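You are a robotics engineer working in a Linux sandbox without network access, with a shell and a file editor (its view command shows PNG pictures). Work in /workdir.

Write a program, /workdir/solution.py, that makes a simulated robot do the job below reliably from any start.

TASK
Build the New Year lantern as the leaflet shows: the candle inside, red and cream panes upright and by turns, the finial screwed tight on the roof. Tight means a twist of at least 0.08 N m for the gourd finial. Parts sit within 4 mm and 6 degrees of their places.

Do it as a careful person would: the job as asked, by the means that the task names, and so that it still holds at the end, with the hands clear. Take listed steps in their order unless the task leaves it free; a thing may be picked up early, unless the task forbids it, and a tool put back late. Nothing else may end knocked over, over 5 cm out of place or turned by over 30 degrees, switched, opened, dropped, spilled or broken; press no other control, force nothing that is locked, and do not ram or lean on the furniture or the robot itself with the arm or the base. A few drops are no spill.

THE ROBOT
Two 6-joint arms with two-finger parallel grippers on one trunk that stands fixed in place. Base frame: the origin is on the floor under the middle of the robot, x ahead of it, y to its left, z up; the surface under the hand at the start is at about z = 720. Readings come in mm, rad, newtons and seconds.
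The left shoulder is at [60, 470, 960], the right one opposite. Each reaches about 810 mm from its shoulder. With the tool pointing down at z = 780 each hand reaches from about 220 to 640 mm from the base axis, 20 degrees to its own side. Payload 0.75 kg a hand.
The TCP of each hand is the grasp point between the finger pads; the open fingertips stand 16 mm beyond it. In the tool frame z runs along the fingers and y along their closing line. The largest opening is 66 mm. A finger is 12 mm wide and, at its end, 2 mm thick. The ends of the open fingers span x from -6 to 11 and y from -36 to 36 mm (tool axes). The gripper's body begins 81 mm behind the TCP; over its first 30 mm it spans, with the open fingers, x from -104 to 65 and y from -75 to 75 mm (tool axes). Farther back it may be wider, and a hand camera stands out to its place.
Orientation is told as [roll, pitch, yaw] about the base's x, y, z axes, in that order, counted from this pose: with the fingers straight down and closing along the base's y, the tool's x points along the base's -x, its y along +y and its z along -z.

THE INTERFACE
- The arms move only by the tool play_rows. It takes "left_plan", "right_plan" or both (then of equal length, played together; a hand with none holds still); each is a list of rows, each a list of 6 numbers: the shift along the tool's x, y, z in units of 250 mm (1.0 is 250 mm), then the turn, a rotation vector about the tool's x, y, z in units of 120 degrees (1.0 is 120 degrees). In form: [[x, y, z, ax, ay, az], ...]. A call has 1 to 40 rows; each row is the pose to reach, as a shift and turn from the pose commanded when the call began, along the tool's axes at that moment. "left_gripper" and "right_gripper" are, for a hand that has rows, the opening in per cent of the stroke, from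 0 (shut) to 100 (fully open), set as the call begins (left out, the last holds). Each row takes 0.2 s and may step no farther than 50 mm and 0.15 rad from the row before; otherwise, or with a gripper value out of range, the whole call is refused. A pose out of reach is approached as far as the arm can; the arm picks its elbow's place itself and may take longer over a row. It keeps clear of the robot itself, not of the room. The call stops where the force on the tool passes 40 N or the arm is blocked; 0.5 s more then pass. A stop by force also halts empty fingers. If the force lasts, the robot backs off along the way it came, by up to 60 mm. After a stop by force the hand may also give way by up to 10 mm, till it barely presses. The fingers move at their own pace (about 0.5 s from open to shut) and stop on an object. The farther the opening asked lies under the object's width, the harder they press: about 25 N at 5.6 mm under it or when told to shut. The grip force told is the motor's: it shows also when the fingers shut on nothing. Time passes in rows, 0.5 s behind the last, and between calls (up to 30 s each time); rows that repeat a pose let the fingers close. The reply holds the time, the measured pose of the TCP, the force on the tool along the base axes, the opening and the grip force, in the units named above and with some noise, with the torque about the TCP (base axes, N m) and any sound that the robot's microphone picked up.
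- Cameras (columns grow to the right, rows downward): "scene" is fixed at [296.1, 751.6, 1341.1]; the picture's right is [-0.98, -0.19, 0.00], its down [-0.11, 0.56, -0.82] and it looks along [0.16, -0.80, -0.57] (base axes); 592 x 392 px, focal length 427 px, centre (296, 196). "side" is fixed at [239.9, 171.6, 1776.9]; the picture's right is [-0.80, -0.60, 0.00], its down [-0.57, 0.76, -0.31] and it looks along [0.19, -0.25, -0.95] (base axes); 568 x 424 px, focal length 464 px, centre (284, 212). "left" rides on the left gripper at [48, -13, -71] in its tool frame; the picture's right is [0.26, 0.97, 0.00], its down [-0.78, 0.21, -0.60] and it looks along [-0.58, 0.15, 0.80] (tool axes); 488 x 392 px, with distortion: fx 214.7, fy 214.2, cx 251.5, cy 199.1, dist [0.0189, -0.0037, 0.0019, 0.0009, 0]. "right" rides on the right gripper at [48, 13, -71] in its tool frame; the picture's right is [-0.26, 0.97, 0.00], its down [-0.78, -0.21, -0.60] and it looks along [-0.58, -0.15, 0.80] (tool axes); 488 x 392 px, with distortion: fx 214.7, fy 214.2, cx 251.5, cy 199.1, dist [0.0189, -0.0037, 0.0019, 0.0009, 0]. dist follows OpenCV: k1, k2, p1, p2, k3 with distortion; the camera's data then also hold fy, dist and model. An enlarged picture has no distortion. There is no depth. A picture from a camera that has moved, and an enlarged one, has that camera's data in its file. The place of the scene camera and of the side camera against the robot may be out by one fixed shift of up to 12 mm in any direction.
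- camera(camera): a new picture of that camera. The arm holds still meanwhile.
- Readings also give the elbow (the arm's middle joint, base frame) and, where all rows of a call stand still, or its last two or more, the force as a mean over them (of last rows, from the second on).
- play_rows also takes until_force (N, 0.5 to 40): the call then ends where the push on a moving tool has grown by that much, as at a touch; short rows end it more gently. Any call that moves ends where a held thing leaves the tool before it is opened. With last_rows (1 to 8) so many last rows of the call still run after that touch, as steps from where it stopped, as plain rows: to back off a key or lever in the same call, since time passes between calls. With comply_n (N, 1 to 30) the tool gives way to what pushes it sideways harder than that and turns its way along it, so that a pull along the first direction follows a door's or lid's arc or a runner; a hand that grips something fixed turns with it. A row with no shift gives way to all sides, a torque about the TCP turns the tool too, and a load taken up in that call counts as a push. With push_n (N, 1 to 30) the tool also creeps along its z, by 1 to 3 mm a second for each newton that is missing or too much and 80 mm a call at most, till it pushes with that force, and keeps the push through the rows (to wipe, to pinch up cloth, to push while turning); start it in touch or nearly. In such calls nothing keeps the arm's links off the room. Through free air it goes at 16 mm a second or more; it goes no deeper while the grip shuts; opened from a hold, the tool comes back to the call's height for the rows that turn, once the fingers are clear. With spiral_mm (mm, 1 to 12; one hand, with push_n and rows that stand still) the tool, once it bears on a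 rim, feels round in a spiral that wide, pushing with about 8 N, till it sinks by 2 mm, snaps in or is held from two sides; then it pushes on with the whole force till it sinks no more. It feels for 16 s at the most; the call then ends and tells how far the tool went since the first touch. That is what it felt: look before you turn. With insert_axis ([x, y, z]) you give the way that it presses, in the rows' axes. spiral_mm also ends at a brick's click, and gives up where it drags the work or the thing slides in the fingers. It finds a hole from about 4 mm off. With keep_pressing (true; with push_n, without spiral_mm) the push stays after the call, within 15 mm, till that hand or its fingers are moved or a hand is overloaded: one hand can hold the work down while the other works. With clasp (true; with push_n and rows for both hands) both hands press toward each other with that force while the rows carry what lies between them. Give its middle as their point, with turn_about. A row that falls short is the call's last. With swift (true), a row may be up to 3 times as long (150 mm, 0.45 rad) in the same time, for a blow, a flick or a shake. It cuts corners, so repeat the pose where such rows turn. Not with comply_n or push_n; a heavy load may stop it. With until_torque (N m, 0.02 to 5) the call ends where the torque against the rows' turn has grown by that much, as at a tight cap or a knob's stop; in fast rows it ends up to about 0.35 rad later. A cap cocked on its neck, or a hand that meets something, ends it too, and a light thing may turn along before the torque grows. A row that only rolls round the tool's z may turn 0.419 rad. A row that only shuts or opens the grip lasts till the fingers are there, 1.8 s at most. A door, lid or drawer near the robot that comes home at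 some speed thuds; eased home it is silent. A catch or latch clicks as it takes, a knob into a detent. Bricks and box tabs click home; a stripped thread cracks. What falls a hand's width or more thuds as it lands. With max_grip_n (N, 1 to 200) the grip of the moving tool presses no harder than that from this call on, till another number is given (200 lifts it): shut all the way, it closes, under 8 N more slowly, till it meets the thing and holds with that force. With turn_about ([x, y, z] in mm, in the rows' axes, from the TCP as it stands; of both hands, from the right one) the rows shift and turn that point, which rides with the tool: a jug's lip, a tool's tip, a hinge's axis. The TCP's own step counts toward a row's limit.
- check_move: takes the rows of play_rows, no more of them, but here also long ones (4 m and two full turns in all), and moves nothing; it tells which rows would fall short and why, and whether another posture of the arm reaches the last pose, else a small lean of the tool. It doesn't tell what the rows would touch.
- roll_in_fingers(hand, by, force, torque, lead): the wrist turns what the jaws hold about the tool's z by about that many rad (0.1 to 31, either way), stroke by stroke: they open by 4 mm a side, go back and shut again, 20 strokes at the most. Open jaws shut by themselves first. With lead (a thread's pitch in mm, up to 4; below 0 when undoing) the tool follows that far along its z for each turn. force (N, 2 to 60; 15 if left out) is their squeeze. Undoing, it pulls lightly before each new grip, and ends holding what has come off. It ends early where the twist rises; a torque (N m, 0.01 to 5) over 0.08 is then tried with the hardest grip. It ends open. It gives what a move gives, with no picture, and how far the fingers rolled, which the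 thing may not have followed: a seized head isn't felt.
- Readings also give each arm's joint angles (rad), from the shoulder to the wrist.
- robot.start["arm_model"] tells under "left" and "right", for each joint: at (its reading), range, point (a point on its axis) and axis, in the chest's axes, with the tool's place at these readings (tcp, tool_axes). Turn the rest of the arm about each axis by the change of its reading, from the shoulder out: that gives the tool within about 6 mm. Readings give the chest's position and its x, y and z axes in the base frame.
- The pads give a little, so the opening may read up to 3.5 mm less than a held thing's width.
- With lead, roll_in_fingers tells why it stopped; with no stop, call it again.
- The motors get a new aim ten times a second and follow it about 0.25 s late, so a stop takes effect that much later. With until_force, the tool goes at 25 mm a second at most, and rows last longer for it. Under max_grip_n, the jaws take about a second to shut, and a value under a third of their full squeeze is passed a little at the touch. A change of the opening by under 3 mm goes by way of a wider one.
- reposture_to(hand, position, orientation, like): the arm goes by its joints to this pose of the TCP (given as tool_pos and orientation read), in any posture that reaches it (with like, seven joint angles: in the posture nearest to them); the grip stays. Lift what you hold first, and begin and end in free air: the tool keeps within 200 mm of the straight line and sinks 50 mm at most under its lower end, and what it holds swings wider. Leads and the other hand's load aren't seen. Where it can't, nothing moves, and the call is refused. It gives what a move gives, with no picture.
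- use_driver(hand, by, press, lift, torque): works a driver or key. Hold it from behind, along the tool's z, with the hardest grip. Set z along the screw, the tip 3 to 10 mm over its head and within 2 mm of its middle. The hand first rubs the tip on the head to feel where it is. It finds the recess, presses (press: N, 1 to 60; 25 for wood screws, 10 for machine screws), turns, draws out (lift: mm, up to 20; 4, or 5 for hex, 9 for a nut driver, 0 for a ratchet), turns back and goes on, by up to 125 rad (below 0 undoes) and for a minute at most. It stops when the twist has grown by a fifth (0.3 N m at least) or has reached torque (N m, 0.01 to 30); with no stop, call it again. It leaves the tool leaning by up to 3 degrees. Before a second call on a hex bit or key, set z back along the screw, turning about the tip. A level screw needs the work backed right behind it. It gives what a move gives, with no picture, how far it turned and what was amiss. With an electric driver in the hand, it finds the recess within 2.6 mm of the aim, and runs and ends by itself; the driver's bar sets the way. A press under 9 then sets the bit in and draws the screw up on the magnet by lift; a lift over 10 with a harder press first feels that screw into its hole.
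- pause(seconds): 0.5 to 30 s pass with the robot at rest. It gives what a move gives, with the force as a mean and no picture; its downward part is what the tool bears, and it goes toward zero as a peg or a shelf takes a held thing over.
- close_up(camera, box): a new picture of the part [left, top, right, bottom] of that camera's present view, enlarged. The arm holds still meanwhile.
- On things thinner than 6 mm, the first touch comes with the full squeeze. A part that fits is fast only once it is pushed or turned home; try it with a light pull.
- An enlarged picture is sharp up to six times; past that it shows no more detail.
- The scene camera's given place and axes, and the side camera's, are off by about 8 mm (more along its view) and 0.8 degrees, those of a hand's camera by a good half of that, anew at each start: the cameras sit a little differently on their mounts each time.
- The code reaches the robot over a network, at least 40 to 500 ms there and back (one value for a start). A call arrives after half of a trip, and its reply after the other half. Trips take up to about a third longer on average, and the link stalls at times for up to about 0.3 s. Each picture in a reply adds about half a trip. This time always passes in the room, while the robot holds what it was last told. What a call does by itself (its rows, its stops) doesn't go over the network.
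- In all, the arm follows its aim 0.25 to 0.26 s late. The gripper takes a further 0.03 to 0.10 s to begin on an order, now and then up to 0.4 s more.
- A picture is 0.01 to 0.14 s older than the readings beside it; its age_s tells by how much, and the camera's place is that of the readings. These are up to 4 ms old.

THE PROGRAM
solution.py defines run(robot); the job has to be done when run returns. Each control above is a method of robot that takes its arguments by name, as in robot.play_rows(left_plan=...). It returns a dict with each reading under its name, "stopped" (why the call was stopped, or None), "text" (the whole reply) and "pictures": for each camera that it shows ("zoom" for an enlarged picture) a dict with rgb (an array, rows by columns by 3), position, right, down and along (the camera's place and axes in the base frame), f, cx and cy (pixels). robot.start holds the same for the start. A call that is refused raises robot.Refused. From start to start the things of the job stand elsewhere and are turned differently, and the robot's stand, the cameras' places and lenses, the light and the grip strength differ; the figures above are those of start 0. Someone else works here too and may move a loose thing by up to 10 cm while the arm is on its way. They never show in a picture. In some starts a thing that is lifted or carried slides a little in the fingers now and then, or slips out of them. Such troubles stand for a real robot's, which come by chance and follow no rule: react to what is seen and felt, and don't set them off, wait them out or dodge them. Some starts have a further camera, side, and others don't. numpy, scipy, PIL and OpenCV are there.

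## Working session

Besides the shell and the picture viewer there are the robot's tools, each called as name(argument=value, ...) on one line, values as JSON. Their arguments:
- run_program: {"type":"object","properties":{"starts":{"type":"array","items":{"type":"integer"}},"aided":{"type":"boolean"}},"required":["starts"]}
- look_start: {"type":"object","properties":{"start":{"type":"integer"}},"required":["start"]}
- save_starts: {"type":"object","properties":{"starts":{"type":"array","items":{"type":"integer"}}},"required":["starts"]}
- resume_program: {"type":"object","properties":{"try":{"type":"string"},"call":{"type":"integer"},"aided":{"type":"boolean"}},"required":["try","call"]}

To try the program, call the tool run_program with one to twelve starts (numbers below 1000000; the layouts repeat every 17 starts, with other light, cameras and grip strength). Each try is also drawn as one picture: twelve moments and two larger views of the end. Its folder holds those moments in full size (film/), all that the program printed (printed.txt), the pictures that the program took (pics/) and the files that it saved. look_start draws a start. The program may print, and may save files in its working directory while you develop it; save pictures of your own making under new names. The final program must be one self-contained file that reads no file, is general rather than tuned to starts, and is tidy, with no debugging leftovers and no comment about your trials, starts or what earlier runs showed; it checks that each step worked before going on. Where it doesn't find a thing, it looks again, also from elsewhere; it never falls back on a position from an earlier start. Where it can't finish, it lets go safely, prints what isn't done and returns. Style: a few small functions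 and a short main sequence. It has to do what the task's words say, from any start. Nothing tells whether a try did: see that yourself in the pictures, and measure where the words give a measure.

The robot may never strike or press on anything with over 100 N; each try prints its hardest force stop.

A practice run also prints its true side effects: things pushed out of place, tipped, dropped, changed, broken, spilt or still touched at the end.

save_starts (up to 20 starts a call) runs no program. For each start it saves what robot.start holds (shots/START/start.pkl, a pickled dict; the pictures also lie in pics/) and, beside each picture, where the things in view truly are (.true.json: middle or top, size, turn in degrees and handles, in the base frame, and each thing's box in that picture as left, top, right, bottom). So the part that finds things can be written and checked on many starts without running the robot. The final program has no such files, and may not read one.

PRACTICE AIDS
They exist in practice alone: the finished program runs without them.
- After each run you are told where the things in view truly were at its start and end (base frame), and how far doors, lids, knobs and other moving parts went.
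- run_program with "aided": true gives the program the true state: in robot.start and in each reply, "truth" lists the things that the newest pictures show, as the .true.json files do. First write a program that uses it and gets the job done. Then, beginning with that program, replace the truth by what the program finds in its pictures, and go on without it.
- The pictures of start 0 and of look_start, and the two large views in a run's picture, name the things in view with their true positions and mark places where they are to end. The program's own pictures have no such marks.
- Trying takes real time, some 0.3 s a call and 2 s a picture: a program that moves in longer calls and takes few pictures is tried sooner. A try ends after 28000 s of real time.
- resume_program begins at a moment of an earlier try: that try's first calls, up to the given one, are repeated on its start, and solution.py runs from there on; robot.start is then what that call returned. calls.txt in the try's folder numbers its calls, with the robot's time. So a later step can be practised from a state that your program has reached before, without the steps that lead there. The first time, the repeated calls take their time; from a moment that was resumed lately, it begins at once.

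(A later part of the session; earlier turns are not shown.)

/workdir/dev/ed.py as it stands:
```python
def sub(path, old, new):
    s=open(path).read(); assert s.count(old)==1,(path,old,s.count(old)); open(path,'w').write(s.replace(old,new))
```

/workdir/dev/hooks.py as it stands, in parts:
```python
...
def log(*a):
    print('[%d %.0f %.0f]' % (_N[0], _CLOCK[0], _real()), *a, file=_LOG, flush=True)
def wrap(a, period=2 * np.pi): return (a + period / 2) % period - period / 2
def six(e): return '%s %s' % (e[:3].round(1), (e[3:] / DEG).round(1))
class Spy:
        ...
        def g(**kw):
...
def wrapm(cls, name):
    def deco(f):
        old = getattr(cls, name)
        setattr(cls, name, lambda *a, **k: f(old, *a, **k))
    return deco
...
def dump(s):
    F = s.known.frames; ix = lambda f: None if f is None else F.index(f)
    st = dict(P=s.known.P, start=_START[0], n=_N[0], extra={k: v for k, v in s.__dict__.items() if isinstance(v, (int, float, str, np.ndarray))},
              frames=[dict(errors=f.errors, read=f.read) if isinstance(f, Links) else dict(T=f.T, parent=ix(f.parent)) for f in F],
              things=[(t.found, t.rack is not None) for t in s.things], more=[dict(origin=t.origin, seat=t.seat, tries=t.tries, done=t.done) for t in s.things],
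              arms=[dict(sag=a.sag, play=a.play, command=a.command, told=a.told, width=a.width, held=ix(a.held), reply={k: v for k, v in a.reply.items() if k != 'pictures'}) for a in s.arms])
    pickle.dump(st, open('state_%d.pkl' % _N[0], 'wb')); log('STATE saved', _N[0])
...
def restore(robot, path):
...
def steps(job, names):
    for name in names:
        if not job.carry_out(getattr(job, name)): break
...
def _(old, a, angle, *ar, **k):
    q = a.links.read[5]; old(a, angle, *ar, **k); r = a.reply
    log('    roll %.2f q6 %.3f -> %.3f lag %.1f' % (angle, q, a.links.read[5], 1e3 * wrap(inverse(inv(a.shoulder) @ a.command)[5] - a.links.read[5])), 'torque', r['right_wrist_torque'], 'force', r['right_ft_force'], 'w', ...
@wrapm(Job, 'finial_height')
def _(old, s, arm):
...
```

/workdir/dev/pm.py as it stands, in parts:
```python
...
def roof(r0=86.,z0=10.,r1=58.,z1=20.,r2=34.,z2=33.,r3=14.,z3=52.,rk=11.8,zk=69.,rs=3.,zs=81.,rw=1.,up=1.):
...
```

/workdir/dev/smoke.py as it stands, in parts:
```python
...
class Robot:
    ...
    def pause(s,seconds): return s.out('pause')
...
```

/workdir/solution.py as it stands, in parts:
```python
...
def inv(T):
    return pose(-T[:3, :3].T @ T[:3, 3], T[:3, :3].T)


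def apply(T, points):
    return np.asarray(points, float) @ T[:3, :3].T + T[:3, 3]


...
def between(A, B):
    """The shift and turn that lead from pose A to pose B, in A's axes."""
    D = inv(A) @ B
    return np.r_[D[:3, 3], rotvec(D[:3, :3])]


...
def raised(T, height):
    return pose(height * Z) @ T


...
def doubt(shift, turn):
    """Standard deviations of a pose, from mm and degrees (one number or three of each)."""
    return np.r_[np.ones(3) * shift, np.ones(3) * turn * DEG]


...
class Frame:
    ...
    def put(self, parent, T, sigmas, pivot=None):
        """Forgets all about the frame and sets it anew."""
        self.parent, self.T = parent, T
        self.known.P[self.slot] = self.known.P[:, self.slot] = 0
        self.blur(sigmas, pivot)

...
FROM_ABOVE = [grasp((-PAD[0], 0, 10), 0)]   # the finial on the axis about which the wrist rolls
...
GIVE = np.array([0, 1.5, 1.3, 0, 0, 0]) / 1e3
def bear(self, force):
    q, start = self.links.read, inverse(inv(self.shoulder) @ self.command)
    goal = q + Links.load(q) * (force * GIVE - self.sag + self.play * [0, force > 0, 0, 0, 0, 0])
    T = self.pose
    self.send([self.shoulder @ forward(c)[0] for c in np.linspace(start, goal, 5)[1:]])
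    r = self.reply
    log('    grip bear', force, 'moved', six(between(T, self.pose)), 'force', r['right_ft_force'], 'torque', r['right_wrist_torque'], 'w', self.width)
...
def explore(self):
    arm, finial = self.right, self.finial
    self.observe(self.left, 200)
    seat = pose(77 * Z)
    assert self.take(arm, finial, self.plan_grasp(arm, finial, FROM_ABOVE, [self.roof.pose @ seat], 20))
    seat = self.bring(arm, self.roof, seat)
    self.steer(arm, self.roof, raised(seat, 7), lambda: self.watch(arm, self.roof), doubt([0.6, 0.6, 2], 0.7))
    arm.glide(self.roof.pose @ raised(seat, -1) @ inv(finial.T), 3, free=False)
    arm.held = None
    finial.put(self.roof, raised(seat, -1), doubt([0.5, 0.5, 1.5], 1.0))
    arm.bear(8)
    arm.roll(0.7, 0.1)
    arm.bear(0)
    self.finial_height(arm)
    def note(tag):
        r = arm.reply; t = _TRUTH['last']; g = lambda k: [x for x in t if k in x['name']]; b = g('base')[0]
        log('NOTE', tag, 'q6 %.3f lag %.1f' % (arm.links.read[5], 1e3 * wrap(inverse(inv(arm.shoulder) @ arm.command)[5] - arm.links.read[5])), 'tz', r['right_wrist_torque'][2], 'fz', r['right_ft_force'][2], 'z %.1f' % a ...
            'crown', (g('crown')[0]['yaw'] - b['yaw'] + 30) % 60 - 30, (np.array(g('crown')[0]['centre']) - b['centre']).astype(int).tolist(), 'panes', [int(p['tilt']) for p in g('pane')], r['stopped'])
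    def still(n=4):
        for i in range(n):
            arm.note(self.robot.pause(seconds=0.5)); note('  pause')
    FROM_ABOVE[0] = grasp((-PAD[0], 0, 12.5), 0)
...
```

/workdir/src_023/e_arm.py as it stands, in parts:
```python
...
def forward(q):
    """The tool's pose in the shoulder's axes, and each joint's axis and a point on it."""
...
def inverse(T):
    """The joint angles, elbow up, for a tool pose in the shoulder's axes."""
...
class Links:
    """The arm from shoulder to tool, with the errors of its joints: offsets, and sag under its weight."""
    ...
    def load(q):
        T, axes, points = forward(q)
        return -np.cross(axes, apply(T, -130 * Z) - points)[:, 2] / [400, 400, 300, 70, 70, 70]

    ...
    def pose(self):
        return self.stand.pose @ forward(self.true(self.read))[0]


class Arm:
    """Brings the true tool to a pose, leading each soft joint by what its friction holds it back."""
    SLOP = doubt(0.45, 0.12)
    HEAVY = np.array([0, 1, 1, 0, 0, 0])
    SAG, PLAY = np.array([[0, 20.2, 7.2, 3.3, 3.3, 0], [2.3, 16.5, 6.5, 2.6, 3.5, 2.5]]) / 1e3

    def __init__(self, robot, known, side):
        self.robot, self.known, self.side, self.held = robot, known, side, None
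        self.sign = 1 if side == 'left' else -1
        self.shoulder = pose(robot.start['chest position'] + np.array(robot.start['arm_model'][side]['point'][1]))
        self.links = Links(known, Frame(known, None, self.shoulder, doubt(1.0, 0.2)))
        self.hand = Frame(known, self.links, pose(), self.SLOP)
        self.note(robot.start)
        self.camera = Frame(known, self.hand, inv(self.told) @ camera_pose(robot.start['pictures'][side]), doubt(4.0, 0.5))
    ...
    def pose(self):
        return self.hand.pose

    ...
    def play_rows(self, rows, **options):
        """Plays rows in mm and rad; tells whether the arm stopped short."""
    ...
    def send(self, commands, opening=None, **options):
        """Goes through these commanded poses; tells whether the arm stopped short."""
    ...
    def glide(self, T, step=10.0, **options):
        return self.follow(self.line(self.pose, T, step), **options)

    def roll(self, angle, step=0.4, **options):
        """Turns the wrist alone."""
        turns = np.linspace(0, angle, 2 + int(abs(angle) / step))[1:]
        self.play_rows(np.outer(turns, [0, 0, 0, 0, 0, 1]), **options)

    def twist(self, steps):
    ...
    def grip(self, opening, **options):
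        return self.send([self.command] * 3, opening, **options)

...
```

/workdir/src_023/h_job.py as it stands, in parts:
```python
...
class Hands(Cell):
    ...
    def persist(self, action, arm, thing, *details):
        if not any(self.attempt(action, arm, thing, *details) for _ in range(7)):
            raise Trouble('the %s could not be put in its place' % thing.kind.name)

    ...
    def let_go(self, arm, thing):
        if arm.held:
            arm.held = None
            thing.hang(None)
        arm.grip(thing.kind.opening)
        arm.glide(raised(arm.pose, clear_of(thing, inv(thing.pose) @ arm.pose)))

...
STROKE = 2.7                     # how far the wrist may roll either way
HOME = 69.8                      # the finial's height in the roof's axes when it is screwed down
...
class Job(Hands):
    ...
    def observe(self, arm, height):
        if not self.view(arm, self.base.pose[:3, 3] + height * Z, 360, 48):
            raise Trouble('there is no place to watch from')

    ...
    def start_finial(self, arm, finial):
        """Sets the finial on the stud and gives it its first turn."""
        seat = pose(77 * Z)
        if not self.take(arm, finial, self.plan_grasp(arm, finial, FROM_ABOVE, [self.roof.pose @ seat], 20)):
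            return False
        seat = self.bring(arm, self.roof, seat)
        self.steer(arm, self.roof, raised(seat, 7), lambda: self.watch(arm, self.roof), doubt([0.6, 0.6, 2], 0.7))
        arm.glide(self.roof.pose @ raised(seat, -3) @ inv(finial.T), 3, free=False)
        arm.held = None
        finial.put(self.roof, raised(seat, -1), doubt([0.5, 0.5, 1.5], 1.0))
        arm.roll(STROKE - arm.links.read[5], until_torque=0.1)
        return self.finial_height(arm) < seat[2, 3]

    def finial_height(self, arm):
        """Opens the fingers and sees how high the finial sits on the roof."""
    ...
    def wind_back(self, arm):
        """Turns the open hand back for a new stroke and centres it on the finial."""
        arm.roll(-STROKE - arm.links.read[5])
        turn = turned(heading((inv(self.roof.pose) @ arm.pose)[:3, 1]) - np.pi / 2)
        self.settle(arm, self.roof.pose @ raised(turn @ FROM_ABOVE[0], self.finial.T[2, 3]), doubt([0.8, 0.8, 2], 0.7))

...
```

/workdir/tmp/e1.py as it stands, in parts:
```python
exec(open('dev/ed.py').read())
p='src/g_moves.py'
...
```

```bash
cd /workdir; grep -n "STATE" solution.py | head; diff <(cat src_023/*.py dev/hooks.py) solution.py | head -8; ls tmp | head -50; grep -E "NOTE" runs/025_start4/log.txt | cut -c1-150 | head -60
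```

```text
1593:    pickle.dump(st, open('state_%d.pkl' % _N[0], 'wb')); log('STATE saved', _N[0])
1691:STATE='/workdir/runs/023_start4/state_467.pkl'
1753:    job = restore(Spy(robot), STATE)
1690a1691,1755
> STATE='/workdir/runs/023_start4/state_467.pkl'
> 
> GIVE = np.array([0, 1.5, 1.3, 0, 0, 0]) / 1e3
> def bear(self, force):
>     q, start = self.links.read, inverse(inv(self.shoulder) @ self.command)
>     goal = q + Links.load(q) * (force * GIVE - self.sag + self.play * [0, force > 0, 0, 0, 0, 0])
>     T = self.pose
a.png
a.txt
a10.py
a11.py
a285,-70.txt
a295,-75.txt
a9.py
an1.py
an2.py
an3.py
an4.py
an4b.py
an5.py
an6.py
an7.py
an8.py
b.png
b.txt
b1.py
b2.py
b3.py
b4.py
b5.py
b6.py
cal5.py
cams6.pkl
e1.py
f1.pkl
f2.pkl
fing.pkl
m_left.png
m_right.png
m_scene.png
m_side.png
mont.py
ov.png
ov1.png
p1.txt
p2.txt
se.png
st.py
sv.png
t
t1.py
t2.py
t3.py
t4.py
t5.py
t_33.png
t_42.png
[494 887 131] NOTE borne q6 -2.686 lag -0.2 tz 0.04 fz 13.8 z 98.3 crown -1.0 [1, -1, 138] panes [0, 0, 0, 0, 0, 0, 0] None
[495 891 155] NOTE stroke q6 2.692 lag 7.4 tz 0.04 fz 7.1 z 97.6 crown -1.0 [0, -1, 138] panes [0, 0, 0, 0, 0, 0, 0] None
[502 901 186] NOTE borne q6 -2.701 lag 0.2 tz -0.02 fz 10.5 z 98.2 crown 1.0 [1, -1, 138] panes [0, 0, 0, 0, 0, 0, 0] None
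[503 905 210] NOTE stroke q6 2.693 lag 7.3 tz 0.08 fz 10.5 z 97.1 crown 0.0 [0, -1, 138] panes [0, 0, 0, 0, 0, 0, 0] None
[511 918 247] NOTE borne q6 -2.698 lag 0.6 tz 0.0 fz 11.2 z 99.1 crown 0.0 [1, 0, 138] panes [0, 0, 0, 0, 0, 0, 0] None
[512 924 276] NOTE stroke q6 2.688 lag 12.6 tz 0.07 fz 9.5 z 98.0 crown 0.0 [1, 0, 138] panes [0, 0, 0, 0, 0, 0, 0] None
[520 936 313] NOTE borne q6 -2.697 lag -0.1 tz 0.03 fz 18.5 z 96.0 crown 0.0 [1, 0, 138] panes [0, 0, 0, 0, 0, 0, 0] None
[521 942 339] NOTE stroke q6 2.686 lag 13.5 tz -0.01 fz 8.8 z 95.3 crown 0.0 [0, -1, 138] panes [0, 0, 0, 0, 0, 0, 0] None
[529 954 367] NOTE borne q6 -2.703 lag -0.1 tz 0.01 fz 14.2 z 96.6 crown 0.0 [1, 0, 138] panes [0, 0, 0, 0, 0, 0, 0] None
[530 960 387] NOTE stroke q6 2.695 lag 4.8 tz 0.07 fz 11.7 z 95.9 crown 0.0 [1, 0, 138] panes [0, 0, 0, 0, 0, 0, 0] None
[538 972 415] NOTE borne q6 -2.689 lag -2.3 tz 0.02 fz 13.3 z 94.4 crown 0.0 [1, -1, 138] panes [0, 0, 0, 0, 0, 0, 0] None
[539 977 438] NOTE stroke q6 2.694 lag 4.2 tz 0.07 fz 13.3 z 93.6 crown 0.0 [1, -1, 138] panes [0, 0, 0, 0, 0, 0, 0] None
[546 988 467] NOTE borne q6 -2.694 lag 0.1 tz 0.03 fz 9.0 z 93.7 crown 0.0 [1, -1, 138] panes [0, 0, 0, 0, 0, 0, 0] None
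[547 1003 526] NOTE stroke q6 -0.797 lag 3.5 tz 0.06 fz 13.0 z 93.2 crown 0.0 [1, -1, 138] panes [0, 0, 0, 0, 0, 0, 0] None
[548 1011 570] NOTE stroke q6 1.104 lag 2.3 tz 0.09 fz 8.7 z 93.1 crown 0.0 [1, -1, 138] panes [0, 0, 0, 0, 0, 0, 0] None
[550 1017 603] NOTE stroke q6 1.848 lag 0.8 tz -0.03 fz 0.9 z 93.0 crown 0.0 [0, -1, 138] panes [0, 0, 0, 0, 0, 0, 0] None
[552 1019 615] NOTE stroke q6 1.938 lag 2.3 tz 0.0 fz -0.3 z 93.4 crown -4.0 [1, -1, 138] panes [0, 0, 0, 0, 0, 0, 0] None
[554 1021 623] NOTE stroke q6 1.984 lag 1.4 tz 0.06 fz 0.1 z 93.4 crown -6.0 [0, -1, 138] panes [1, 0, 1, 1, 1, 0, 0] None
[556 1023 633] NOTE stroke q6 2.016 lag 2.4 tz 0.02 fz 0.8 z 93.4 crown -5.0 [1, -1, 138] panes [1, 0, 1, 1, 0, 2, 0] None
[558 1026 642] NOTE stroke q6 2.059 lag 1.2 tz 0.03 fz -0.1 z 93.4 crown -6.0 [1, 0, 138] panes [1, 1, 1, 1, 1, 2, 0] None
[560 1028 651] NOTE stroke q6 2.088 lag 3.4 tz 0.05 fz 2.6 z 93.2 crown -5.0 [1, 1, 138] panes [1, 0, 4, 1, 0, 2, 0] None
[562 1030 662] NOTE stroke q6 2.112 lag 2.2 tz 0.03 fz 1.6 z 93.2 crown -6.0 [0, 1, 138] panes [1, 0, 4, 1, 1, 2, 0] None
[564 1032 670] NOTE stroke q6 2.144 lag 1.3 tz 0.03 fz 2.2 z 93.1 crown -6.0 [1, 1, 138] panes [0, 0, 4, 1, 0, 2, 0] None
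[566 1034 677] NOTE stroke q6 2.168 lag 3.0 tz 0.11 fz 3.0 z 93.2 crown -7.0 [1, 2, 139] panes [1, 0, 4, 2, 1, 3, 0] None
[568 1036 688] NOTE stroke q6 2.181 lag -0.6 tz 0.07 fz 0.1 z 93.3 crown -7.0 [0, 1, 139] panes [4, 1, 4, 2, 1, 3, 0] None
[570 1038 696] NOTE stroke q6 2.201 lag 4.6 tz 0.07 fz 0.7 z 93.3 crown -7.0 [0, 1, 139] panes [4, 1, 4, 2, 1, 3, 0] None
[572 1040 703] NOTE stroke q6 2.226 lag 5.9 tz 0.06 fz 1.0 z 93.3 crown -7.0 [0, 2, 139] panes [4, 1, 4, 2, 1, 3, 0] None
[574 1042 712] NOTE stroke q6 2.260 lag 0.6 tz 0.05 fz 3.2 z 93.3 crown -7.0 [1, 2, 139] panes [4, 1, 4, 2, 1, 3, 0] None
[576 1044 720] NOTE stroke q6 2.275 lag 2.2 tz 0.02 fz 2.7 z 93.3 crown -7.0 [0, 2, 139] panes [4, 1, 4, 2, 1, 4, 0] None
[578 1046 729] NOTE stroke q6 2.290 lag 1.6 tz 0.04 fz -0.9 z 93.3 crown -7.0 [0, 1, 139] panes [4, 1, 4, 2, 1, 4, 0] None
[580 1048 735] NOTE stroke q6 2.302 lag 1.3 tz 0.04 fz 2.7 z 93.3 crown -7.0 [0, 2, 139] panes [4, 1, 4, 2, 1, 4, 0] None
[582 1050 743] NOTE stroke q6 2.329 lag 0.8 tz 0.05 fz 2.1 z 93.2 crown -6.0 [1, 1, 138] panes [4, 0, 4, 2, 1, 4, 0] None
[584 1052 752] NOTE stroke q6 2.351 lag 1.8 tz 0.04 fz 1.1 z 93.2 crown -6.0 [1, 2, 138] panes [4, 0, 4, 2, 1, 4, 0] None
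[586 1054 760] NOTE stroke q6 2.372 lag 1.8 tz 0.06 fz 2.1 z 93.3 crown -7.0 [1, 2, 139] panes [4, 0, 4, 2, 1, 4, 0] None
[588 1056 767] NOTE stroke q6 2.383 lag 1.1 tz 0.05 fz 0.9 z 93.5 crown -7.0 [0, 1, 139] panes [4, 1, 4, 2, 1, 4, 0] None
[590 1058 776] NOTE stroke q6 2.401 lag 2.5 tz 0.04 fz -0.8 z 93.5 crown -7.0 [0, 1, 139] panes [4, 1, 4, 1, 1, 4, 0] None
[592 1060 783] NOTE stroke q6 2.428 lag 2.0 tz 0.04 fz 1.3 z 93.4 crown -6.0 [0, 2, 139] panes [4, 0, 4, 2, 0, 4, 0] None
[594 1062 791] NOTE stroke q6 2.454 lag 4.2 tz 0.03 fz 0.7 z 93.3 crown -6.0 [0, 2, 139] panes [4, 0, 4, 2, 1, 4, 0] None
[596 1064 799] NOTE stroke q6 2.481 lag 2.3 tz 0.0 fz -0.2 z 93.4 crown -6.0 [0, 1, 139] panes [4, 0, 4, 1, 1, 4, 0] None
[598 1066 807] NOTE stroke q6 2.512 lag 3.6 tz 0.03 fz 0.5 z 93.5 crown -6.0 [0, 0, 139] panes [4, 0, 4, 1, 1, 4, 0] None
[600 1068 815] NOTE stroke q6 2.539 lag 0.7 tz 0.01 fz -0.2 z 93.4 crown -6.0 [-1, 1, 139] panes [4, 1, 4, 1, 1, 4, 0] None
[602 1071 824] NOTE stroke q6 2.561 lag 1.3 tz 0.01 fz -0.3 z 93.3 crown -7.0 [0, 1, 139] panes [4, 1, 4, 2, 1, 4, 0] None
[604 1073 832] NOTE stroke q6 2.577 lag 2.3 tz 0.09 fz -0.4 z 93.3 crown -8.0 [-1, 1, 139] panes [4, 1, 4, 2, 2, 4, 0] None
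[606 1075 839] NOTE stroke q6 2.587 lag 1.8 tz 0.05 fz -0.4 z 93.4 crown -8.0 [-1, 1, 139] panes [4, 2, 4, 2, 2, 4, 0] None
[608 1077 848] NOTE stroke q6 2.589 lag 1.4 tz 0.05 fz 0.8 z 93.4 crown -8.0 [-1, 1, 139] panes [4, 2, 4, 3, 2, 4, 0] None
[610 1079 857] NOTE stroke q6 2.593 lag 0.9 tz 0.05 fz -0.4 z 93.5 crown -8.0 [-1, 1, 139] panes [4, 2, 4, 3, 2, 4, 0] None
[612 1081 865] NOTE stroke q6 2.600 lag 5.4 tz 0.11 fz 2.5 z 93.4 crown -8.0 [0, 1, 139] panes [4, 2, 4, 3, 2, 4, 0] None
[614 1083 873] NOTE stroke q6 2.601 lag 1.2 tz 0.1 fz -0.6 z 93.4 crown -8.0 [-1, 1, 139] panes [4, 2, 4, 3, 2, 4, 0] None
[616 1085 882] NOTE stroke q6 2.612 lag 4.6 tz 0.05 fz -0.8 z 93.4 crown -8.0 [0, 1, 139] panes [4, 2, 4, 3, 2, 4, 0] None
[618 1087 891] NOTE stroke q6 2.627 lag 2.5 tz 0.07 fz 0.9 z 93.5 crown -9.0 [0, 1, 139] panes [4, 2, 4, 4, 2, 4, 0] None
[620 1089 899] NOTE stroke q6 2.632 lag 2.4 tz 0.14 fz 1.8 z 93.5 crown -9.0 [0, 2, 139] panes [4, 2, 4, 4, 2, 4, 0] None
[622 1091 907] NOTE stroke q6 2.629 lag 3.3 tz 0.09 fz 2.1 z 93.4 crown -9.0 [-1, 2, 139] panes [4, 2, 4, 4, 2, 4, 0] None
[624 1093 916] NOTE stroke q6 2.629 lag 3.8 tz 0.1 fz 2.6 z 93.4 crown -9.0 [0, 2, 139] panes [4, 1, 4, 4, 2, 4, 0] None
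[626 1095 925] NOTE stroke q6 2.625 lag 6.3 tz 0.06 fz 0.9 z 93.5 crown -8.0 [-1, 2, 139] panes [4, 1, 4, 4, 2, 4, 0] None
[628 1097 932] NOTE stroke q6 2.640 lag 3.0 tz 0.08 fz 0.0 z 93.5 crown -9.0 [-1, 1, 139] panes [4, 2, 4, 4, 2, 4, 0] None
[630 1099 939] NOTE stroke q6 2.644 lag 0.5 tz 0.06 fz -0.1 z 93.5 crown -9.0 [-1, 1, 139] panes [4, 2, 4, 4, 2, 4, 0] None
[632 1102 947] NOTE stroke q6 2.645 lag 3.9 tz 0.04 fz -0.2 z 93.5 crown -9.0 [-1, 1, 139] panes [4, 2, 4, 5, 2, 4, 0] None
[634 1104 955] NOTE stroke q6 2.649 lag 4.4 tz 0.12 fz 2.3 z 93.5 crown -9.0 [-1, 2, 139] panes [4, 2, 4, 5, 2, 4, 0] None
[636 1106 963] NOTE stroke q6 2.646 lag 3.6 tz 0.11 fz 2.3 z 93.5 crown -9.0 [-1, 1, 139] panes [4, 2, 4, 5, 2, 4, 0] None
[638 1108 971] NOTE stroke q6 2.651 lag 1.0 tz 0.1 fz 0.4 z 93.5 crown -9.0 [-1, 1, 139] panes [4, 2, 4, 5, 3, 4, 0] None
```

```bash
cd /workdir; cat > tmp/e2.py <<'EOF'
exec(open('dev/ed.py').read())
p='src/e_arm.py'
sub(p,'''    SAG, PLAY = np.array([[0, 20.2, 7.2, 3.3, 3.3, 0], [2.3, 16.5, 6.5, 2.6, 3.5, 2.5]]) / 1e3
''','''    SAG, PLAY, GIVE = np.array([[0, 20.2, 7.2, 3.3, 3.3, 0], [2.3, 16.5, 6.5, 2.6, 3.5, 2.5], [0, 1.5, 1.3, 0, 0, 0]]) / 1e3
''')
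sub(p,'''    def roll(self, angle, step=0.4, **options):
        """Turns the wrist alone."""
        turns = np.linspace(0, angle, 2 + int(abs(angle) / step))[1:]
        self.play_rows(np.outer(turns, [0, 0, 0, 0, 0, 1]), **options)
''','''    def bear(self, force):
        """Bears straight down with about this force, by leading the shoulder and the elbow; 0 eases off."""
        q, start = self.links.read, inverse(inv(self.shoulder) @ self.command)
        lead = force * self.GIVE - self.sag + self.play * [0, force > 0, 0, 0, 0, 0]
        self.send([self.shoulder @ forward(c)[0] for c in np.linspace(start, q + lead * Links.load(q), 5)[1:]])

    def roll(self, angle, step=0.4, **options):
        """Turns the wrist alone; tells whether it stopped short."""
        turns = np.linspace(0, angle, 2 + int(abs(angle) / step))[1:]
        return self.play_rows(np.outer(turns, [0, 0, 0, 0, 0, 1]), **options)
''')
p='src/h_job.py'
sub(p,'''        arm.glide(self.roof.pose @ raised(seat, -3) @ inv(finial.T), 3, free=False)
        arm.held = None
        finial.put(self.roof, raised(seat, -1), doubt([0.5, 0.5, 1.5], 1.0))
        arm.roll(STROKE - arm.links.read[5], until_torque=0.1)
''','''        arm.glide(self.roof.pose @ raised(seat, -1) @ inv(finial.T), 3, free=False)
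        arm.held = None
        finial.put(self.roof, raised(seat, -1), doubt([0.5, 0.5, 1.5], 1.0))
        arm.bear(8)
        arm.roll(0.7, 0.1)
        arm.bear(0)
''')
sub(p,'''raised(turn @ FROM_ABOVE[0], self.finial.T[2, 3]), doubt([0.8, 0.8, 2], 0.7))''','''raised(turn @ FROM_ABOVE[0], self.finial.T[2, 3] + 3.5), doubt([0.8, 0.8, 1.5], 0.7))''')
sub('dev/hooks.py',"q = a.links.read[5]; old(a, angle, *ar, **k); r = a.reply","q = a.links.read[5]; stop = old(a, angle, *ar, **k); r = a.reply")
sub('dev/hooks.py',"'w', a.width, 'grip', r['right_finger_force'])\n","'w', a.width, 'grip', r['right_finger_force']); return stop\n")
open('dev/hooks.py','a').write('''@wrapm(Arm, 'bear')
def _(old, a, force):
    T = a.pose; old(a, force); r = a.reply
    log('    grip bear', force, 'moved', six(between(T, a.pose)), 'force', r['right_ft_force'], 'torque', r['right_wrist_torque'], 'w', a.width)
''')
EOF
python3 tmp/e2.py
cat > dev/x_fin.py <<'EOF'
STATE='/workdir/runs/023_start4/state_467.pkl'
def explore(self):
    arm, finial = self.right, self.finial
    self.observe(self.left, 200)
    self.persist(self.start_finial, self.right, self.finial)
    def note(tag):
        r = arm.reply; t = _TRUTH['last']; g = lambda k: [x for x in t if k in x['name']]; b = g('base')[0]
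        log('NOTE', tag, 'q6 %.3f lag %.1f' % (arm.links.read[5], 1e3 * wrap(inverse(inv(arm.shoulder) @ arm.command)[5] - arm.links.read[5])), 'tz', r['right_wrist_torque'][2], 'fz', r['right_ft_force'][2], 'z %.1f' % apply(inv(self.roof.pose), arm.pose[:3, 3])[2],
            'crown', (g('crown')[0]['yaw'] - b['yaw'] + 30) % 60 - 30, 'roof', (g('roof')[0]['yaw'] - b['yaw'] + 30) % 60 - 30, (np.array(g('crown')[0]['centre']) - b['centre']).astype(int).tolist()[:2], 'panes', [int(p['tilt']) for p in g('pane') if 'tray' not in p['name']])
    def step(a, n=4):
        arm.play_rows([[0, 0, 0, 0, 0, a]] * n); note('step %.2f' % a); return arm.reply['right_wrist_torque'][2]
    while finial.T[2, 3] > HOME + 1.6:
        self.wind_back(arm)
        arm.grip(0); arm.bear(8); note('borne')
        arm.roll(STROKE - arm.links.read[5], until_torque=0.1); note('stroke')
        arm.bear(0); self.finial_height(arm)
    dump(self)
    stop = False
    for _ in range(3):
        self.wind_back(arm); arm.grip(0); arm.bear(10); note('borne')
        while not stop and arm.links.read[5] < STROKE - 0.1:
            stop = arm.roll(min(STROKE - arm.links.read[5], 1.9), 0.05, until_torque=0.05); note('slow')
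        arm.bear(0); self.finial_height(arm)
        if stop: break
    dump(self)
    for force, limit in (20, 0.11), (26, 0.14):
        self.wind_back(arm)
        step(0.04); idle = np.mean([step(0.04) for i in range(4)]); [step(0.04, 10) for i in range(4)]
        for i in range(4): arm.note(self.robot.pause(seconds=1.0)); note('pause')
        arm.grip(0); arm.bear(force); note('borne'); twist = 0
        for i in range(45):
            twist += (step(0.03) - idle - twist) / 2
            if twist > limit: break
        arm.bear(0); note('eased'); self.finial_height(arm); note('open')
    self.let_go(arm, finial)
Job.explore = explore

def run(robot):
    job = restore(Spy(robot), STATE)
    log('STEP put_finial')
    steps(job, ['explore', 'withdraw'])
EOF
python3 dev/build.py dev/hooks.py dev/x_fin.py; python3 -c "
import ast;ast.parse(open('solution.py').read())"
```

```text
(no output)
```

resume_program(try="023_start4", call=467, aided=true)

```text
start 4: the program ran to its end; ended at 1121 s after 145 calls; force stops 0; side effects: none; picture: runs/026_start4/film.png
truly, at the start (base frame, mm): lantern base middle [535.0, 50.0, 739.0], turned -90.0 degrees; lantern post middle [450.0, 465.0, 798.0], turned -90.0 degrees; lantern post middle [450.0, 425.0, 798.0], turned -90.0 degrees; lantern post middle [450.0, 385.0, 798.0], turned -90.0 degrees; lantern post middle [450.0, 345.0, 798.0], turned -90.0 degrees; lantern post middle [450.0, 305.0, 798.0], turned -90.0 degrees; lantern post middle [450.0, 265.0, 798.0], turned -90.0 degrees; lantern crown middle [710.0, 403.0, 739.0], turned -161.0 degrees; battery candle middle [520.0, 270.0, 761.0], turned -90.0 degrees; red lantern pane middle [442.0, -183.0, 787.0], turned -90.0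 degrees; cream lantern pane middle [442.0, -347.0, 787.0], turned -90.0 degrees; red lantern pane middle [442.0, -265.0, 787.0], turned -90.0 degrees; cream lantern pane middle [495.0, -183.0, 787.0], turned -90.0 degrees; red lantern pane middle [495.0, -347.0, 787.0], turned -90.0 degrees; cream lantern pane middle [495.0, -265.0, 787.0], turned -90.0 degrees; lantern roof middle [642.0, -327.0, 765.0], turned 16.0 degrees
truly, at the end (base frame, mm): lantern base middle [295.0, -70.0, 739.0], turned -119.0 degrees; lantern post middle [259.0, -9.0, 813.0], turned -165.0 degrees; lantern post middle [330.0, -9.0, 813.0], turned 167.0 degrees; lantern post middle [225.0, -71.0, 813.0], turned 135.0 degrees; lantern post middle [365.0, -69.0, 813.0], turned 166.0 degrees; lantern post middle [331.0, -130.0, 813.0], turned 164.0 degrees; lantern crown middle [295.0, -69.0, 877.0], turned 121.0 degrees; battery candle middle [295.0, -70.0, 776.0], turned -15.0 degrees; red lantern pane middle [348.0, -39.0, 802.0], turned -59.0 degrees; cream lantern pane middle [348.0, -100.0, 802.0], turned -120.0 degrees; red lantern pane middle [242.0, -40.0, 802.0], turned -119.0 degrees; cream lantern pane middle [294.0, -9.0, 802.0], turned -180.0 degrees; red lantern pane middle [296.0, -126.0, 802.0], turned -179.0 degrees; cream lantern pane middle [243.0, -100.0, 802.0], turned -59.0 degrees; lantern roof middle [296.0, -69.0, 918.0], turned 61.0 degrees; gourd finial middle [296.0, -69.0, 966.0], turned -59.0 degrees
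```

```bash
cd /workdir; grep -E "NOTE|FINIAL|bear|STOP" runs/026_start4/log.txt | sed -E 's/ +/ /g; s/\[([0-9]+) ([0-9]+) [0-9]+\]/\1 \2/; s/roof \[.*//' | cut -c1-140 | tail -105
```

```text
485 876 grip bear 8 moved [-0.1 0. 0.3] [-0. -0. -0.] force [-2.1, -5.5, 10.4] torque [0.33, -0.13, 0.03] w 23.6
487 879 grip bear 0 moved [-0. 0.3 -0.1] [-0.1 -0.1 0.2] force [1.2, 1.1, -1.0] torque [0.23, 0.03, 0.01] w 22.7
490 881 FINIAL on 
495 891 grip bear 8 moved [0.2 0.1 0.3] [ 0. 0.1 -0. ] force [1.1, 2.0, 13.6] torque [0.09, -0.06, 0.03] w 23.9
495 891 NOTE borne q6 -2.687 lag 0.0 tz 0.03 fz 13.6 z 99.1 crown 0.0 roof 0.0 [1, 0] panes [0, 0, 0, 0, 0, 0]
496 894 NOTE stroke q6 2.688 lag 12.0 tz 0.02 fz 15.2 z 98.0 crown 0.0 roof 0.0 [0, 0] panes [0, 0, 0, 0, 0, 0]
497 896 grip bear 0 moved [-0.1 0.1 -0.2] [-0. -0.1 0.2] force [-0.2, -0.4, 0.2] torque [0.31, -0.04, -0.09] w 23.8
500 897 FINIAL on 
503 905 grip bear 8 moved [ 0.1 -0. 0.4] [ 0. 0.1 -0. ] force [1.3, 0.7, 13.8] torque [0.14, -0.07, 0.01] w 23.6
503 905 NOTE borne q6 -2.693 lag -0.3 tz 0.01 fz 13.8 z 97.8 crown 0.0 roof 0.0 [0, 0] panes [0, 0, 0, 0, 0, 0]
504 908 NOTE stroke q6 2.687 lag 12.7 tz 0.05 fz 11.0 z 96.8 crown -1.0 roof 0.0 [0, -1] panes [0, 0, 0, 0, 0, 0]
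505 910 grip bear 0 moved [-0. 0. -0.2] [-0. 0. 0.2] force [-0.5, -1.1, -0.2] torque [0.33, 0.03, -0.05] w 23.6
508 912 FINIAL on 
511 919 grip bear 8 moved [-0.1 0. 0.4] [-0.1 -0. -0.1] force [-3.3, -7.1, 6.6] torque [0.31, -0.13, 0.03] w 23.5
511 919 NOTE borne q6 -2.702 lag 0.5 tz 0.03 fz 6.6 z 97.5 crown 0.0 roof 1.0 [0, -1] panes [0, 0, 0, 0, 0, 0]
512 923 NOTE stroke q6 2.690 lag 10.8 tz 0.04 fz 13.6 z 96.6 crown -1.0 roof 0.0 [0, -1] panes [0, 0, 0, 0, 0, 0]
513 924 grip bear 0 moved [ 0.1 -0.1 -0.2] [0.1 0. 0.1] force [1.0, 2.3, 0.0] torque [-0.18, 0.2, -0.05] w 23.6
516 926 FINIAL on 
519 934 grip bear 8 moved [ 0.4 -0. 0.3] [-0.1 0.2 -0. ] force [5.0, 5.9, 17.4] torque [-0.15, 0.0, 0.05] w 23.6
519 934 NOTE borne q6 -2.703 lag -0.9 tz 0.05 fz 17.4 z 97.3 crown 0.0 roof 1.0 [0, 0] panes [0, 0, 0, 0, 0, 0]
520 938 NOTE stroke q6 2.688 lag 11.1 tz 0.02 fz 6.0 z 96.2 crown 0.0 roof 0.0 [0, -1] panes [0, 0, 0, 0, 0, 0]
521 939 grip bear 0 moved [-0.3 0.1 -0.2] [ 0.1 -0.1 0.1] force [-0.9, -1.8, -0.2] torque [0.24, -0.04, 0.03] w 23.6
524 940 FINIAL on 
527 949 grip bear 8 moved [0.2 0.1 0.2] [-0.1 0.1 -0.1] force [-3.4, -6.3, 7.7] torque [0.23, -0.16, -0.03] w 23.8
527 949 NOTE borne q6 -2.695 lag -0.0 tz -0.03 fz 7.7 z 97.1 crown 0.0 roof 1.0 [0, 0] panes [0, 0, 0, 0, 0, 0]
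528 953 NOTE stroke q6 2.696 lag 3.5 tz 0.04 fz 11.0 z 95.9 crown 0.0 roof 0.0 [0, -1] panes [0, 0, 0, 0, 0, 0]
529 954 grip bear 0 moved [-0.1 0.1 -0.2] [0.1 0. 0.2] force [-0.5, -1.9, 0.5] torque [0.2, -0.27, -0.01] w 23.8
532 956 FINIAL on 
535 964 grip bear 8 moved [0.3 0.1 0.5] [ 0. 0.1 -0. ] force [-2.3, -2.6, 10.3] torque [0.22, -0.13, -0.01] w 23.9
535 964 NOTE borne q6 -2.702 lag 0.3 tz -0.01 fz 10.3 z 96.1 crown -1.0 roof 0.0 [0, 0] panes [0, 0, 0, 0, 0, 0]
536 967 NOTE stroke q6 2.694 lag 6.6 tz 0.03 fz 9.2 z 94.8 crown -1.0 roof -1.0 [0, 0] panes [0, 0, 0, 0, 0, 0]
537 968 grip bear 0 moved [ 0. 0.2 -0.2] [0.1 0. 0.2] force [-1.6, -1.5, 0.0] torque [0.14, -0.2, -0.04] w 23.9
540 970 FINIAL on 
543 978 grip bear 10 moved [ 0.4 -0. 0.3] [0.1 0.1 0.1] force [0.2, 2.6, 15.3] torque [-0.1, -0.21, 0.01] w 24.0
543 978 NOTE borne q6 -2.704 lag 0.2 tz 0.01 fz 15.3 z 95.2 crown -1.0 roof 0.0 [0, 0] panes [0, 0, 0, 0, 0, 0]
544 992 NOTE slow q6 -0.812 lag 8.5 tz 0.08 fz 14.3 z 94.6 crown -1.0 roof -1.0 [0, -1] panes [0, 0, 0, 0, 0, 0]
545 1001 NOTE slow q6 1.090 lag 5.9 tz 0.07 fz 13.1 z 93.9 crown -1.0 roof -1.0 [0, -1] panes [0, 0, 0, 0, 0, 0]
546 1007 STOPPED play_rows stopped in row 19 (right hand): the torque grew by the amount asked; the commanded pose is now the measured one
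547 1008 NOTE slow q6 1.960 lag -0.6 tz 0.0 fz 0.1 z 94.0 crown -2.0 roof -2.0 [-1, -1] panes [0, 0, 0, 0, 0, 0]
548 1009 grip bear 0 moved [ 0.3 0.1 -0.1] [-0.2 0.1 -0. ] force [-0.5, -0.3, -0.6] torque [0.18, -0.24, 0.01] w 24.0
551 1011 FINIAL on 
554 1018 NOTE step 0.04 q6 -2.653 lag 5.5 tz 0.05 fz -3.1 z 94.1 crown -1.0 roof -2.0 [0, 0] panes [0, 0, 0, 0, 0, 0]
555 1020 NOTE step 0.04 q6 -2.617 lag 9.4 tz 0.04 fz -4.7 z 94.4 crown -1.0 roof -2.0 [0, 0] panes [0, 0, 0, 0, 0, 0]
556 1021 NOTE step 0.04 q6 -2.571 lag 3.1 tz 0.02 fz -1.4 z 94.6 crown -1.0 roof -2.0 [0, 0] panes [0, 0, 0, 0, 0, 0]
557 1023 NOTE step 0.04 q6 -2.530 lag 1.7 tz 0.08 fz -1.4 z 94.8 crown -1.0 roof -2.0 [0, 0] panes [0, 0, 0, 0, 0, 0]
558 1024 NOTE step 0.04 q6 -2.499 lag 11.3 tz 0.06 fz 0.8 z 94.9 crown -1.0 roof -2.0 [0, 0] panes [0, 0, 0, 0, 0, 0]
559 1027 NOTE step 0.04 q6 -2.454 lag 6.1 tz 0.03 fz -2.0 z 95.1 crown -1.0 roof -2.0 [0, 0] panes [0, 0, 0, 0, 0, 0]
560 1030 NOTE step 0.04 q6 -2.411 lag 3.4 tz 0.01 fz 2.1 z 95.0 crown -1.0 roof -2.0 [0, 0] panes [0, 0, 0, 0, 0, 0]
561 1032 NOTE step 0.04 q6 -2.372 lag 4.1 tz 0.03 fz 0.3 z 95.0 crown -1.0 roof -2.0 [0, 0] panes [0, 0, 0, 0, 0, 0]
562 1035 NOTE step 0.04 q6 -2.333 lag 5.1 tz 0.02 fz 0.7 z 95.0 crown -1.0 roof -2.0 [0, 0] panes [0, 0, 0, 0, 0, 0]
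563 1036 NOTE pause q6 -2.333 lag 5.2 tz 0.03 fz 0.8 z 95.0 crown -1.0 roof -2.0 [0, 0] panes [0, 0, 0, 0, 0, 0]
564 1038 NOTE pause q6 -2.333 lag 5.3 tz 0.06 fz -0.5 z 95.1 crown -1.0 roof -2.0 [0, 0] panes [0, 0, 0, 0, 0, 0]
565 1040 NOTE pause q6 -2.334 lag 6.2 tz 0.03 fz 0.1 z 95.1 crown -1.0 roof -2.0 [0, 0] panes [0, 0, 0, 0, 0, 0]
566 1042 NOTE pause q6 -2.334 lag 6.2 tz 0.04 fz -0.6 z 95.1 crown -1.0 roof -2.0 [0, 0] panes [0, 0, 0, 0, 0, 0]
568 1045 grip bear 20 moved [-0.4 0.7 0.5] [-0.1 -0.1 -0. ] force [1.3, 1.1, 20.4] torque [0.28, -0.22, 0.02] w 23.6
568 1045 NOTE borne q6 -2.331 lag 0.6 tz 0.02 fz 20.4 z 94.6 crown -1.0 roof -2.0 [-1, -1] panes [0, 0, 0, 0, 0, 0]
569 1046 NOTE step 0.03 q6 -2.308 lag 7.1 tz 0.11 fz 17.8 z 92.8 crown -1.0 roof -2.0 [-1, -2] panes [0, 0, 0, 0, 0, 0]
570 1048 NOTE step 0.03 q6 -2.280 lag 9.2 tz 0.16 fz 16.4 z 88.1 crown -3.0 roof -4.0 [-1, -2] panes [0, 0, 0, 0, 0, 0]
571 1049 NOTE step 0.03 q6 -2.247 lag 7.0 tz 0.18 fz 22.5 z 88.0 crown -4.0 roof -5.0 [-1, -2] panes [0, 0, 0, 0, 0, 0]
572 1051 NOTE step 0.03 q6 -2.226 lag 15.8 tz 0.16 fz 21.5 z 88.0 crown -4.0 roof -5.0 [-2, -2] panes [0, 0, 0, 0, 0, 0]
573 1052 NOTE step 0.03 q6 -2.194 lag 13.6 tz 0.17 fz 16.9 z 88.1 crown -5.0 roof -6.0 [-2, -2] panes [1, 1, 0, 0, 1, 0]
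574 1054 grip bear 0 moved [-0.2 -0.2 -0.2] [0. 0.1 0. ] force [-2.8, -4.9, 0.5] torque [0.38, -0.1, 0.0] w 22.2
574 1054 NOTE eased q6 -2.193 lag -1.1 tz 0.0 fz 0.5 z 88.3 crown -5.0 roof -6.0 [-1, -2] panes [1, 1, 0, 0, 1, 0]
577 1055 FINIAL on 
577 1055 NOTE open q6 -2.195 lag 0.4 tz -0.01 fz 1.2 z 88.5 crown -1.0 roof -1.0 [0, 0] panes [0, 0, 0, 0, 0, 0]
580 1060 NOTE step 0.04 q6 -2.665 lag 11.3 tz 0.03 fz -4.6 z 94.8 crown -1.0 roof -1.0 [0, 0] panes [0, 0, 0, 0, 0, 0]
581 1062 NOTE step 0.04 q6 -2.620 lag 7.1 tz 0.07 fz -1.3 z 95.1 crown -1.0 roof -1.0 [0, 0] panes [0, 0, 0, 0, 0, 0]
582 1064 NOTE step 0.04 q6 -2.581 lag 7.8 tz 0.0 fz -3.5 z 95.2 crown -1.0 roof -1.0 [0, 0] panes [0, 0, 0, 0, 0, 0]
583 1065 NOTE step 0.04 q6 -2.542 lag 8.7 tz 0.01 fz -0.2 z 95.3 crown -1.0 roof -1.0 [0, 0] panes [0, 0, 0, 0, 0, 0]
584 1066 NOTE step 0.04 q6 -2.500 lag 6.5 tz 0.03 fz 0.1 z 95.3 crown -1.0 roof -1.0 [0, 0] panes [0, 0, 0, 0, 0, 0]
585 1069 NOTE step 0.04 q6 -2.452 lag -1.6 tz 0.02 fz -1.0 z 95.4 crown -1.0 roof -1.0 [0, 0] panes [0, 0, 0, 0, 0, 0]
586 1072 NOTE step 0.04 q6 -2.424 lag 11.1 tz 0.04 fz 1.9 z 95.2 crown -1.0 roof -1.0 [0, 0] panes [0, 0, 0, 0, 0, 0]
587 1074 NOTE step 0.04 q6 -2.374 lag 0.4 tz -0.03 fz 0.6 z 95.2 crown -1.0 roof -1.0 [0, 0] panes [0, 0, 0, 0, 0, 0]
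588 1077 NOTE step 0.04 q6 -2.341 lag 7.4 tz 0.03 fz -2.4 z 95.5 crown -1.0 roof -1.0 [0, 0] panes [0, 0, 0, 0, 0, 0]
589 1079 NOTE pause q6 -2.341 lag 7.6 tz 0.06 fz 1.5 z 95.6 crown -1.0 roof -1.0 [0, 0] panes [0, 0, 0, 0, 0, 0]
590 1080 NOTE pause q6 -2.341 lag 7.6 tz 0.04 fz 0.3 z 95.5 crown -1.0 roof -1.0 [0, 0] panes [0, 0, 0, 0, 0, 0]
591 1082 NOTE pause q6 -2.341 lag 7.7 tz 0.04 fz 0.9 z 95.5 crown -1.0 roof -1.0 [0, 0] panes [0, 0, 0, 0, 0, 0]
592 1084 NOTE pause q6 -2.341 lag 7.7 tz 0.05 fz 0.3 z 95.4 crown -1.0 roof -1.0 [0, 0] panes [0, 0, 0, 0, 0, 0]
594 1087 grip bear 26 moved [-1.4 1.3 3.6] [-0.3 -0.2 -0. ] force [1.8, 2.6, 25.0] torque [-0.11, 0.02, 0.03] w 23.5
594 1087 NOTE borne q6 -2.336 lag -0.5 tz 0.03 fz 25.0 z 92.2 crown -1.0 roof -1.0 [-1, -1] panes [0, 0, 0, 0, 0, 0]
595 1088 NOTE step 0.03 q6 -2.313 lag 6.3 tz 0.08 fz 25.2 z 91.9 crown -1.0 roof -2.0 [-1, -1] panes [0, 0, 0, 0, 0, 0]
596 1090 NOTE step 0.03 q6 -2.280 lag 3.3 tz 0.08 fz 23.2 z 87.9 crown -2.0 roof -2.0 [-1, -2] panes [0, 0, 0, 0, 0, 0]
597 1092 NOTE step 0.03 q6 -2.253 lag 6.1 tz 0.13 fz 23.2 z 87.8 crown -3.0 roof -3.0 [-1, -2] panes [0, 0, 0, 0, 0, 0]
598 1093 NOTE step 0.03 q6 -2.227 lag 10.4 tz 0.16 fz 21.8 z 87.7 crown -4.0 roof -4.0 [-1, -2] panes [0, 0, 0, 0, 0, 0]
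599 1094 NOTE step 0.03 q6 -2.196 lag 9.2 tz 0.16 fz 21.8 z 87.7 crown -4.0 roof -5.0 [-1, -2] panes [0, 1, 0, 0, 1, 0]
600 1096 NOTE step 0.03 q6 -2.169 lag 11.8 tz 0.13 fz 21.2 z 87.8 crown -5.0 roof -5.0 [-1, -2] panes [1, 1, 0, 0, 1, 0]
601 1097 NOTE step 0.03 q6 -2.137 lag 9.7 tz 0.22 fz 23.3 z 87.8 crown -6.0 roof -6.0 [-2, -3] panes [1, 2, 0, 0, 4, 0]
602 1099 grip bear 0 moved [-0.1 -0.3 -0.4] [ 0. -0. -0.2] force [-0.3, 3.2, -0.2] torque [0.08, -0.25, 0.05] w 22.2
602 1099 NOTE eased q6 -2.140 lag 3.7 tz 0.05 fz -0.2 z 88.2 crown -5.0 roof -6.0 [-2, -3] panes [1, 1, 0, 0, 4, 0]
605 1100 FINIAL on 
605 1100 NOTE open q6 -2.138 lag 1.7 tz 0.01 fz 0.7 z 88.2 crown 0.0 roof 0.0 [0, 1] panes [0, 0, 0, 0, 4, 0]
```

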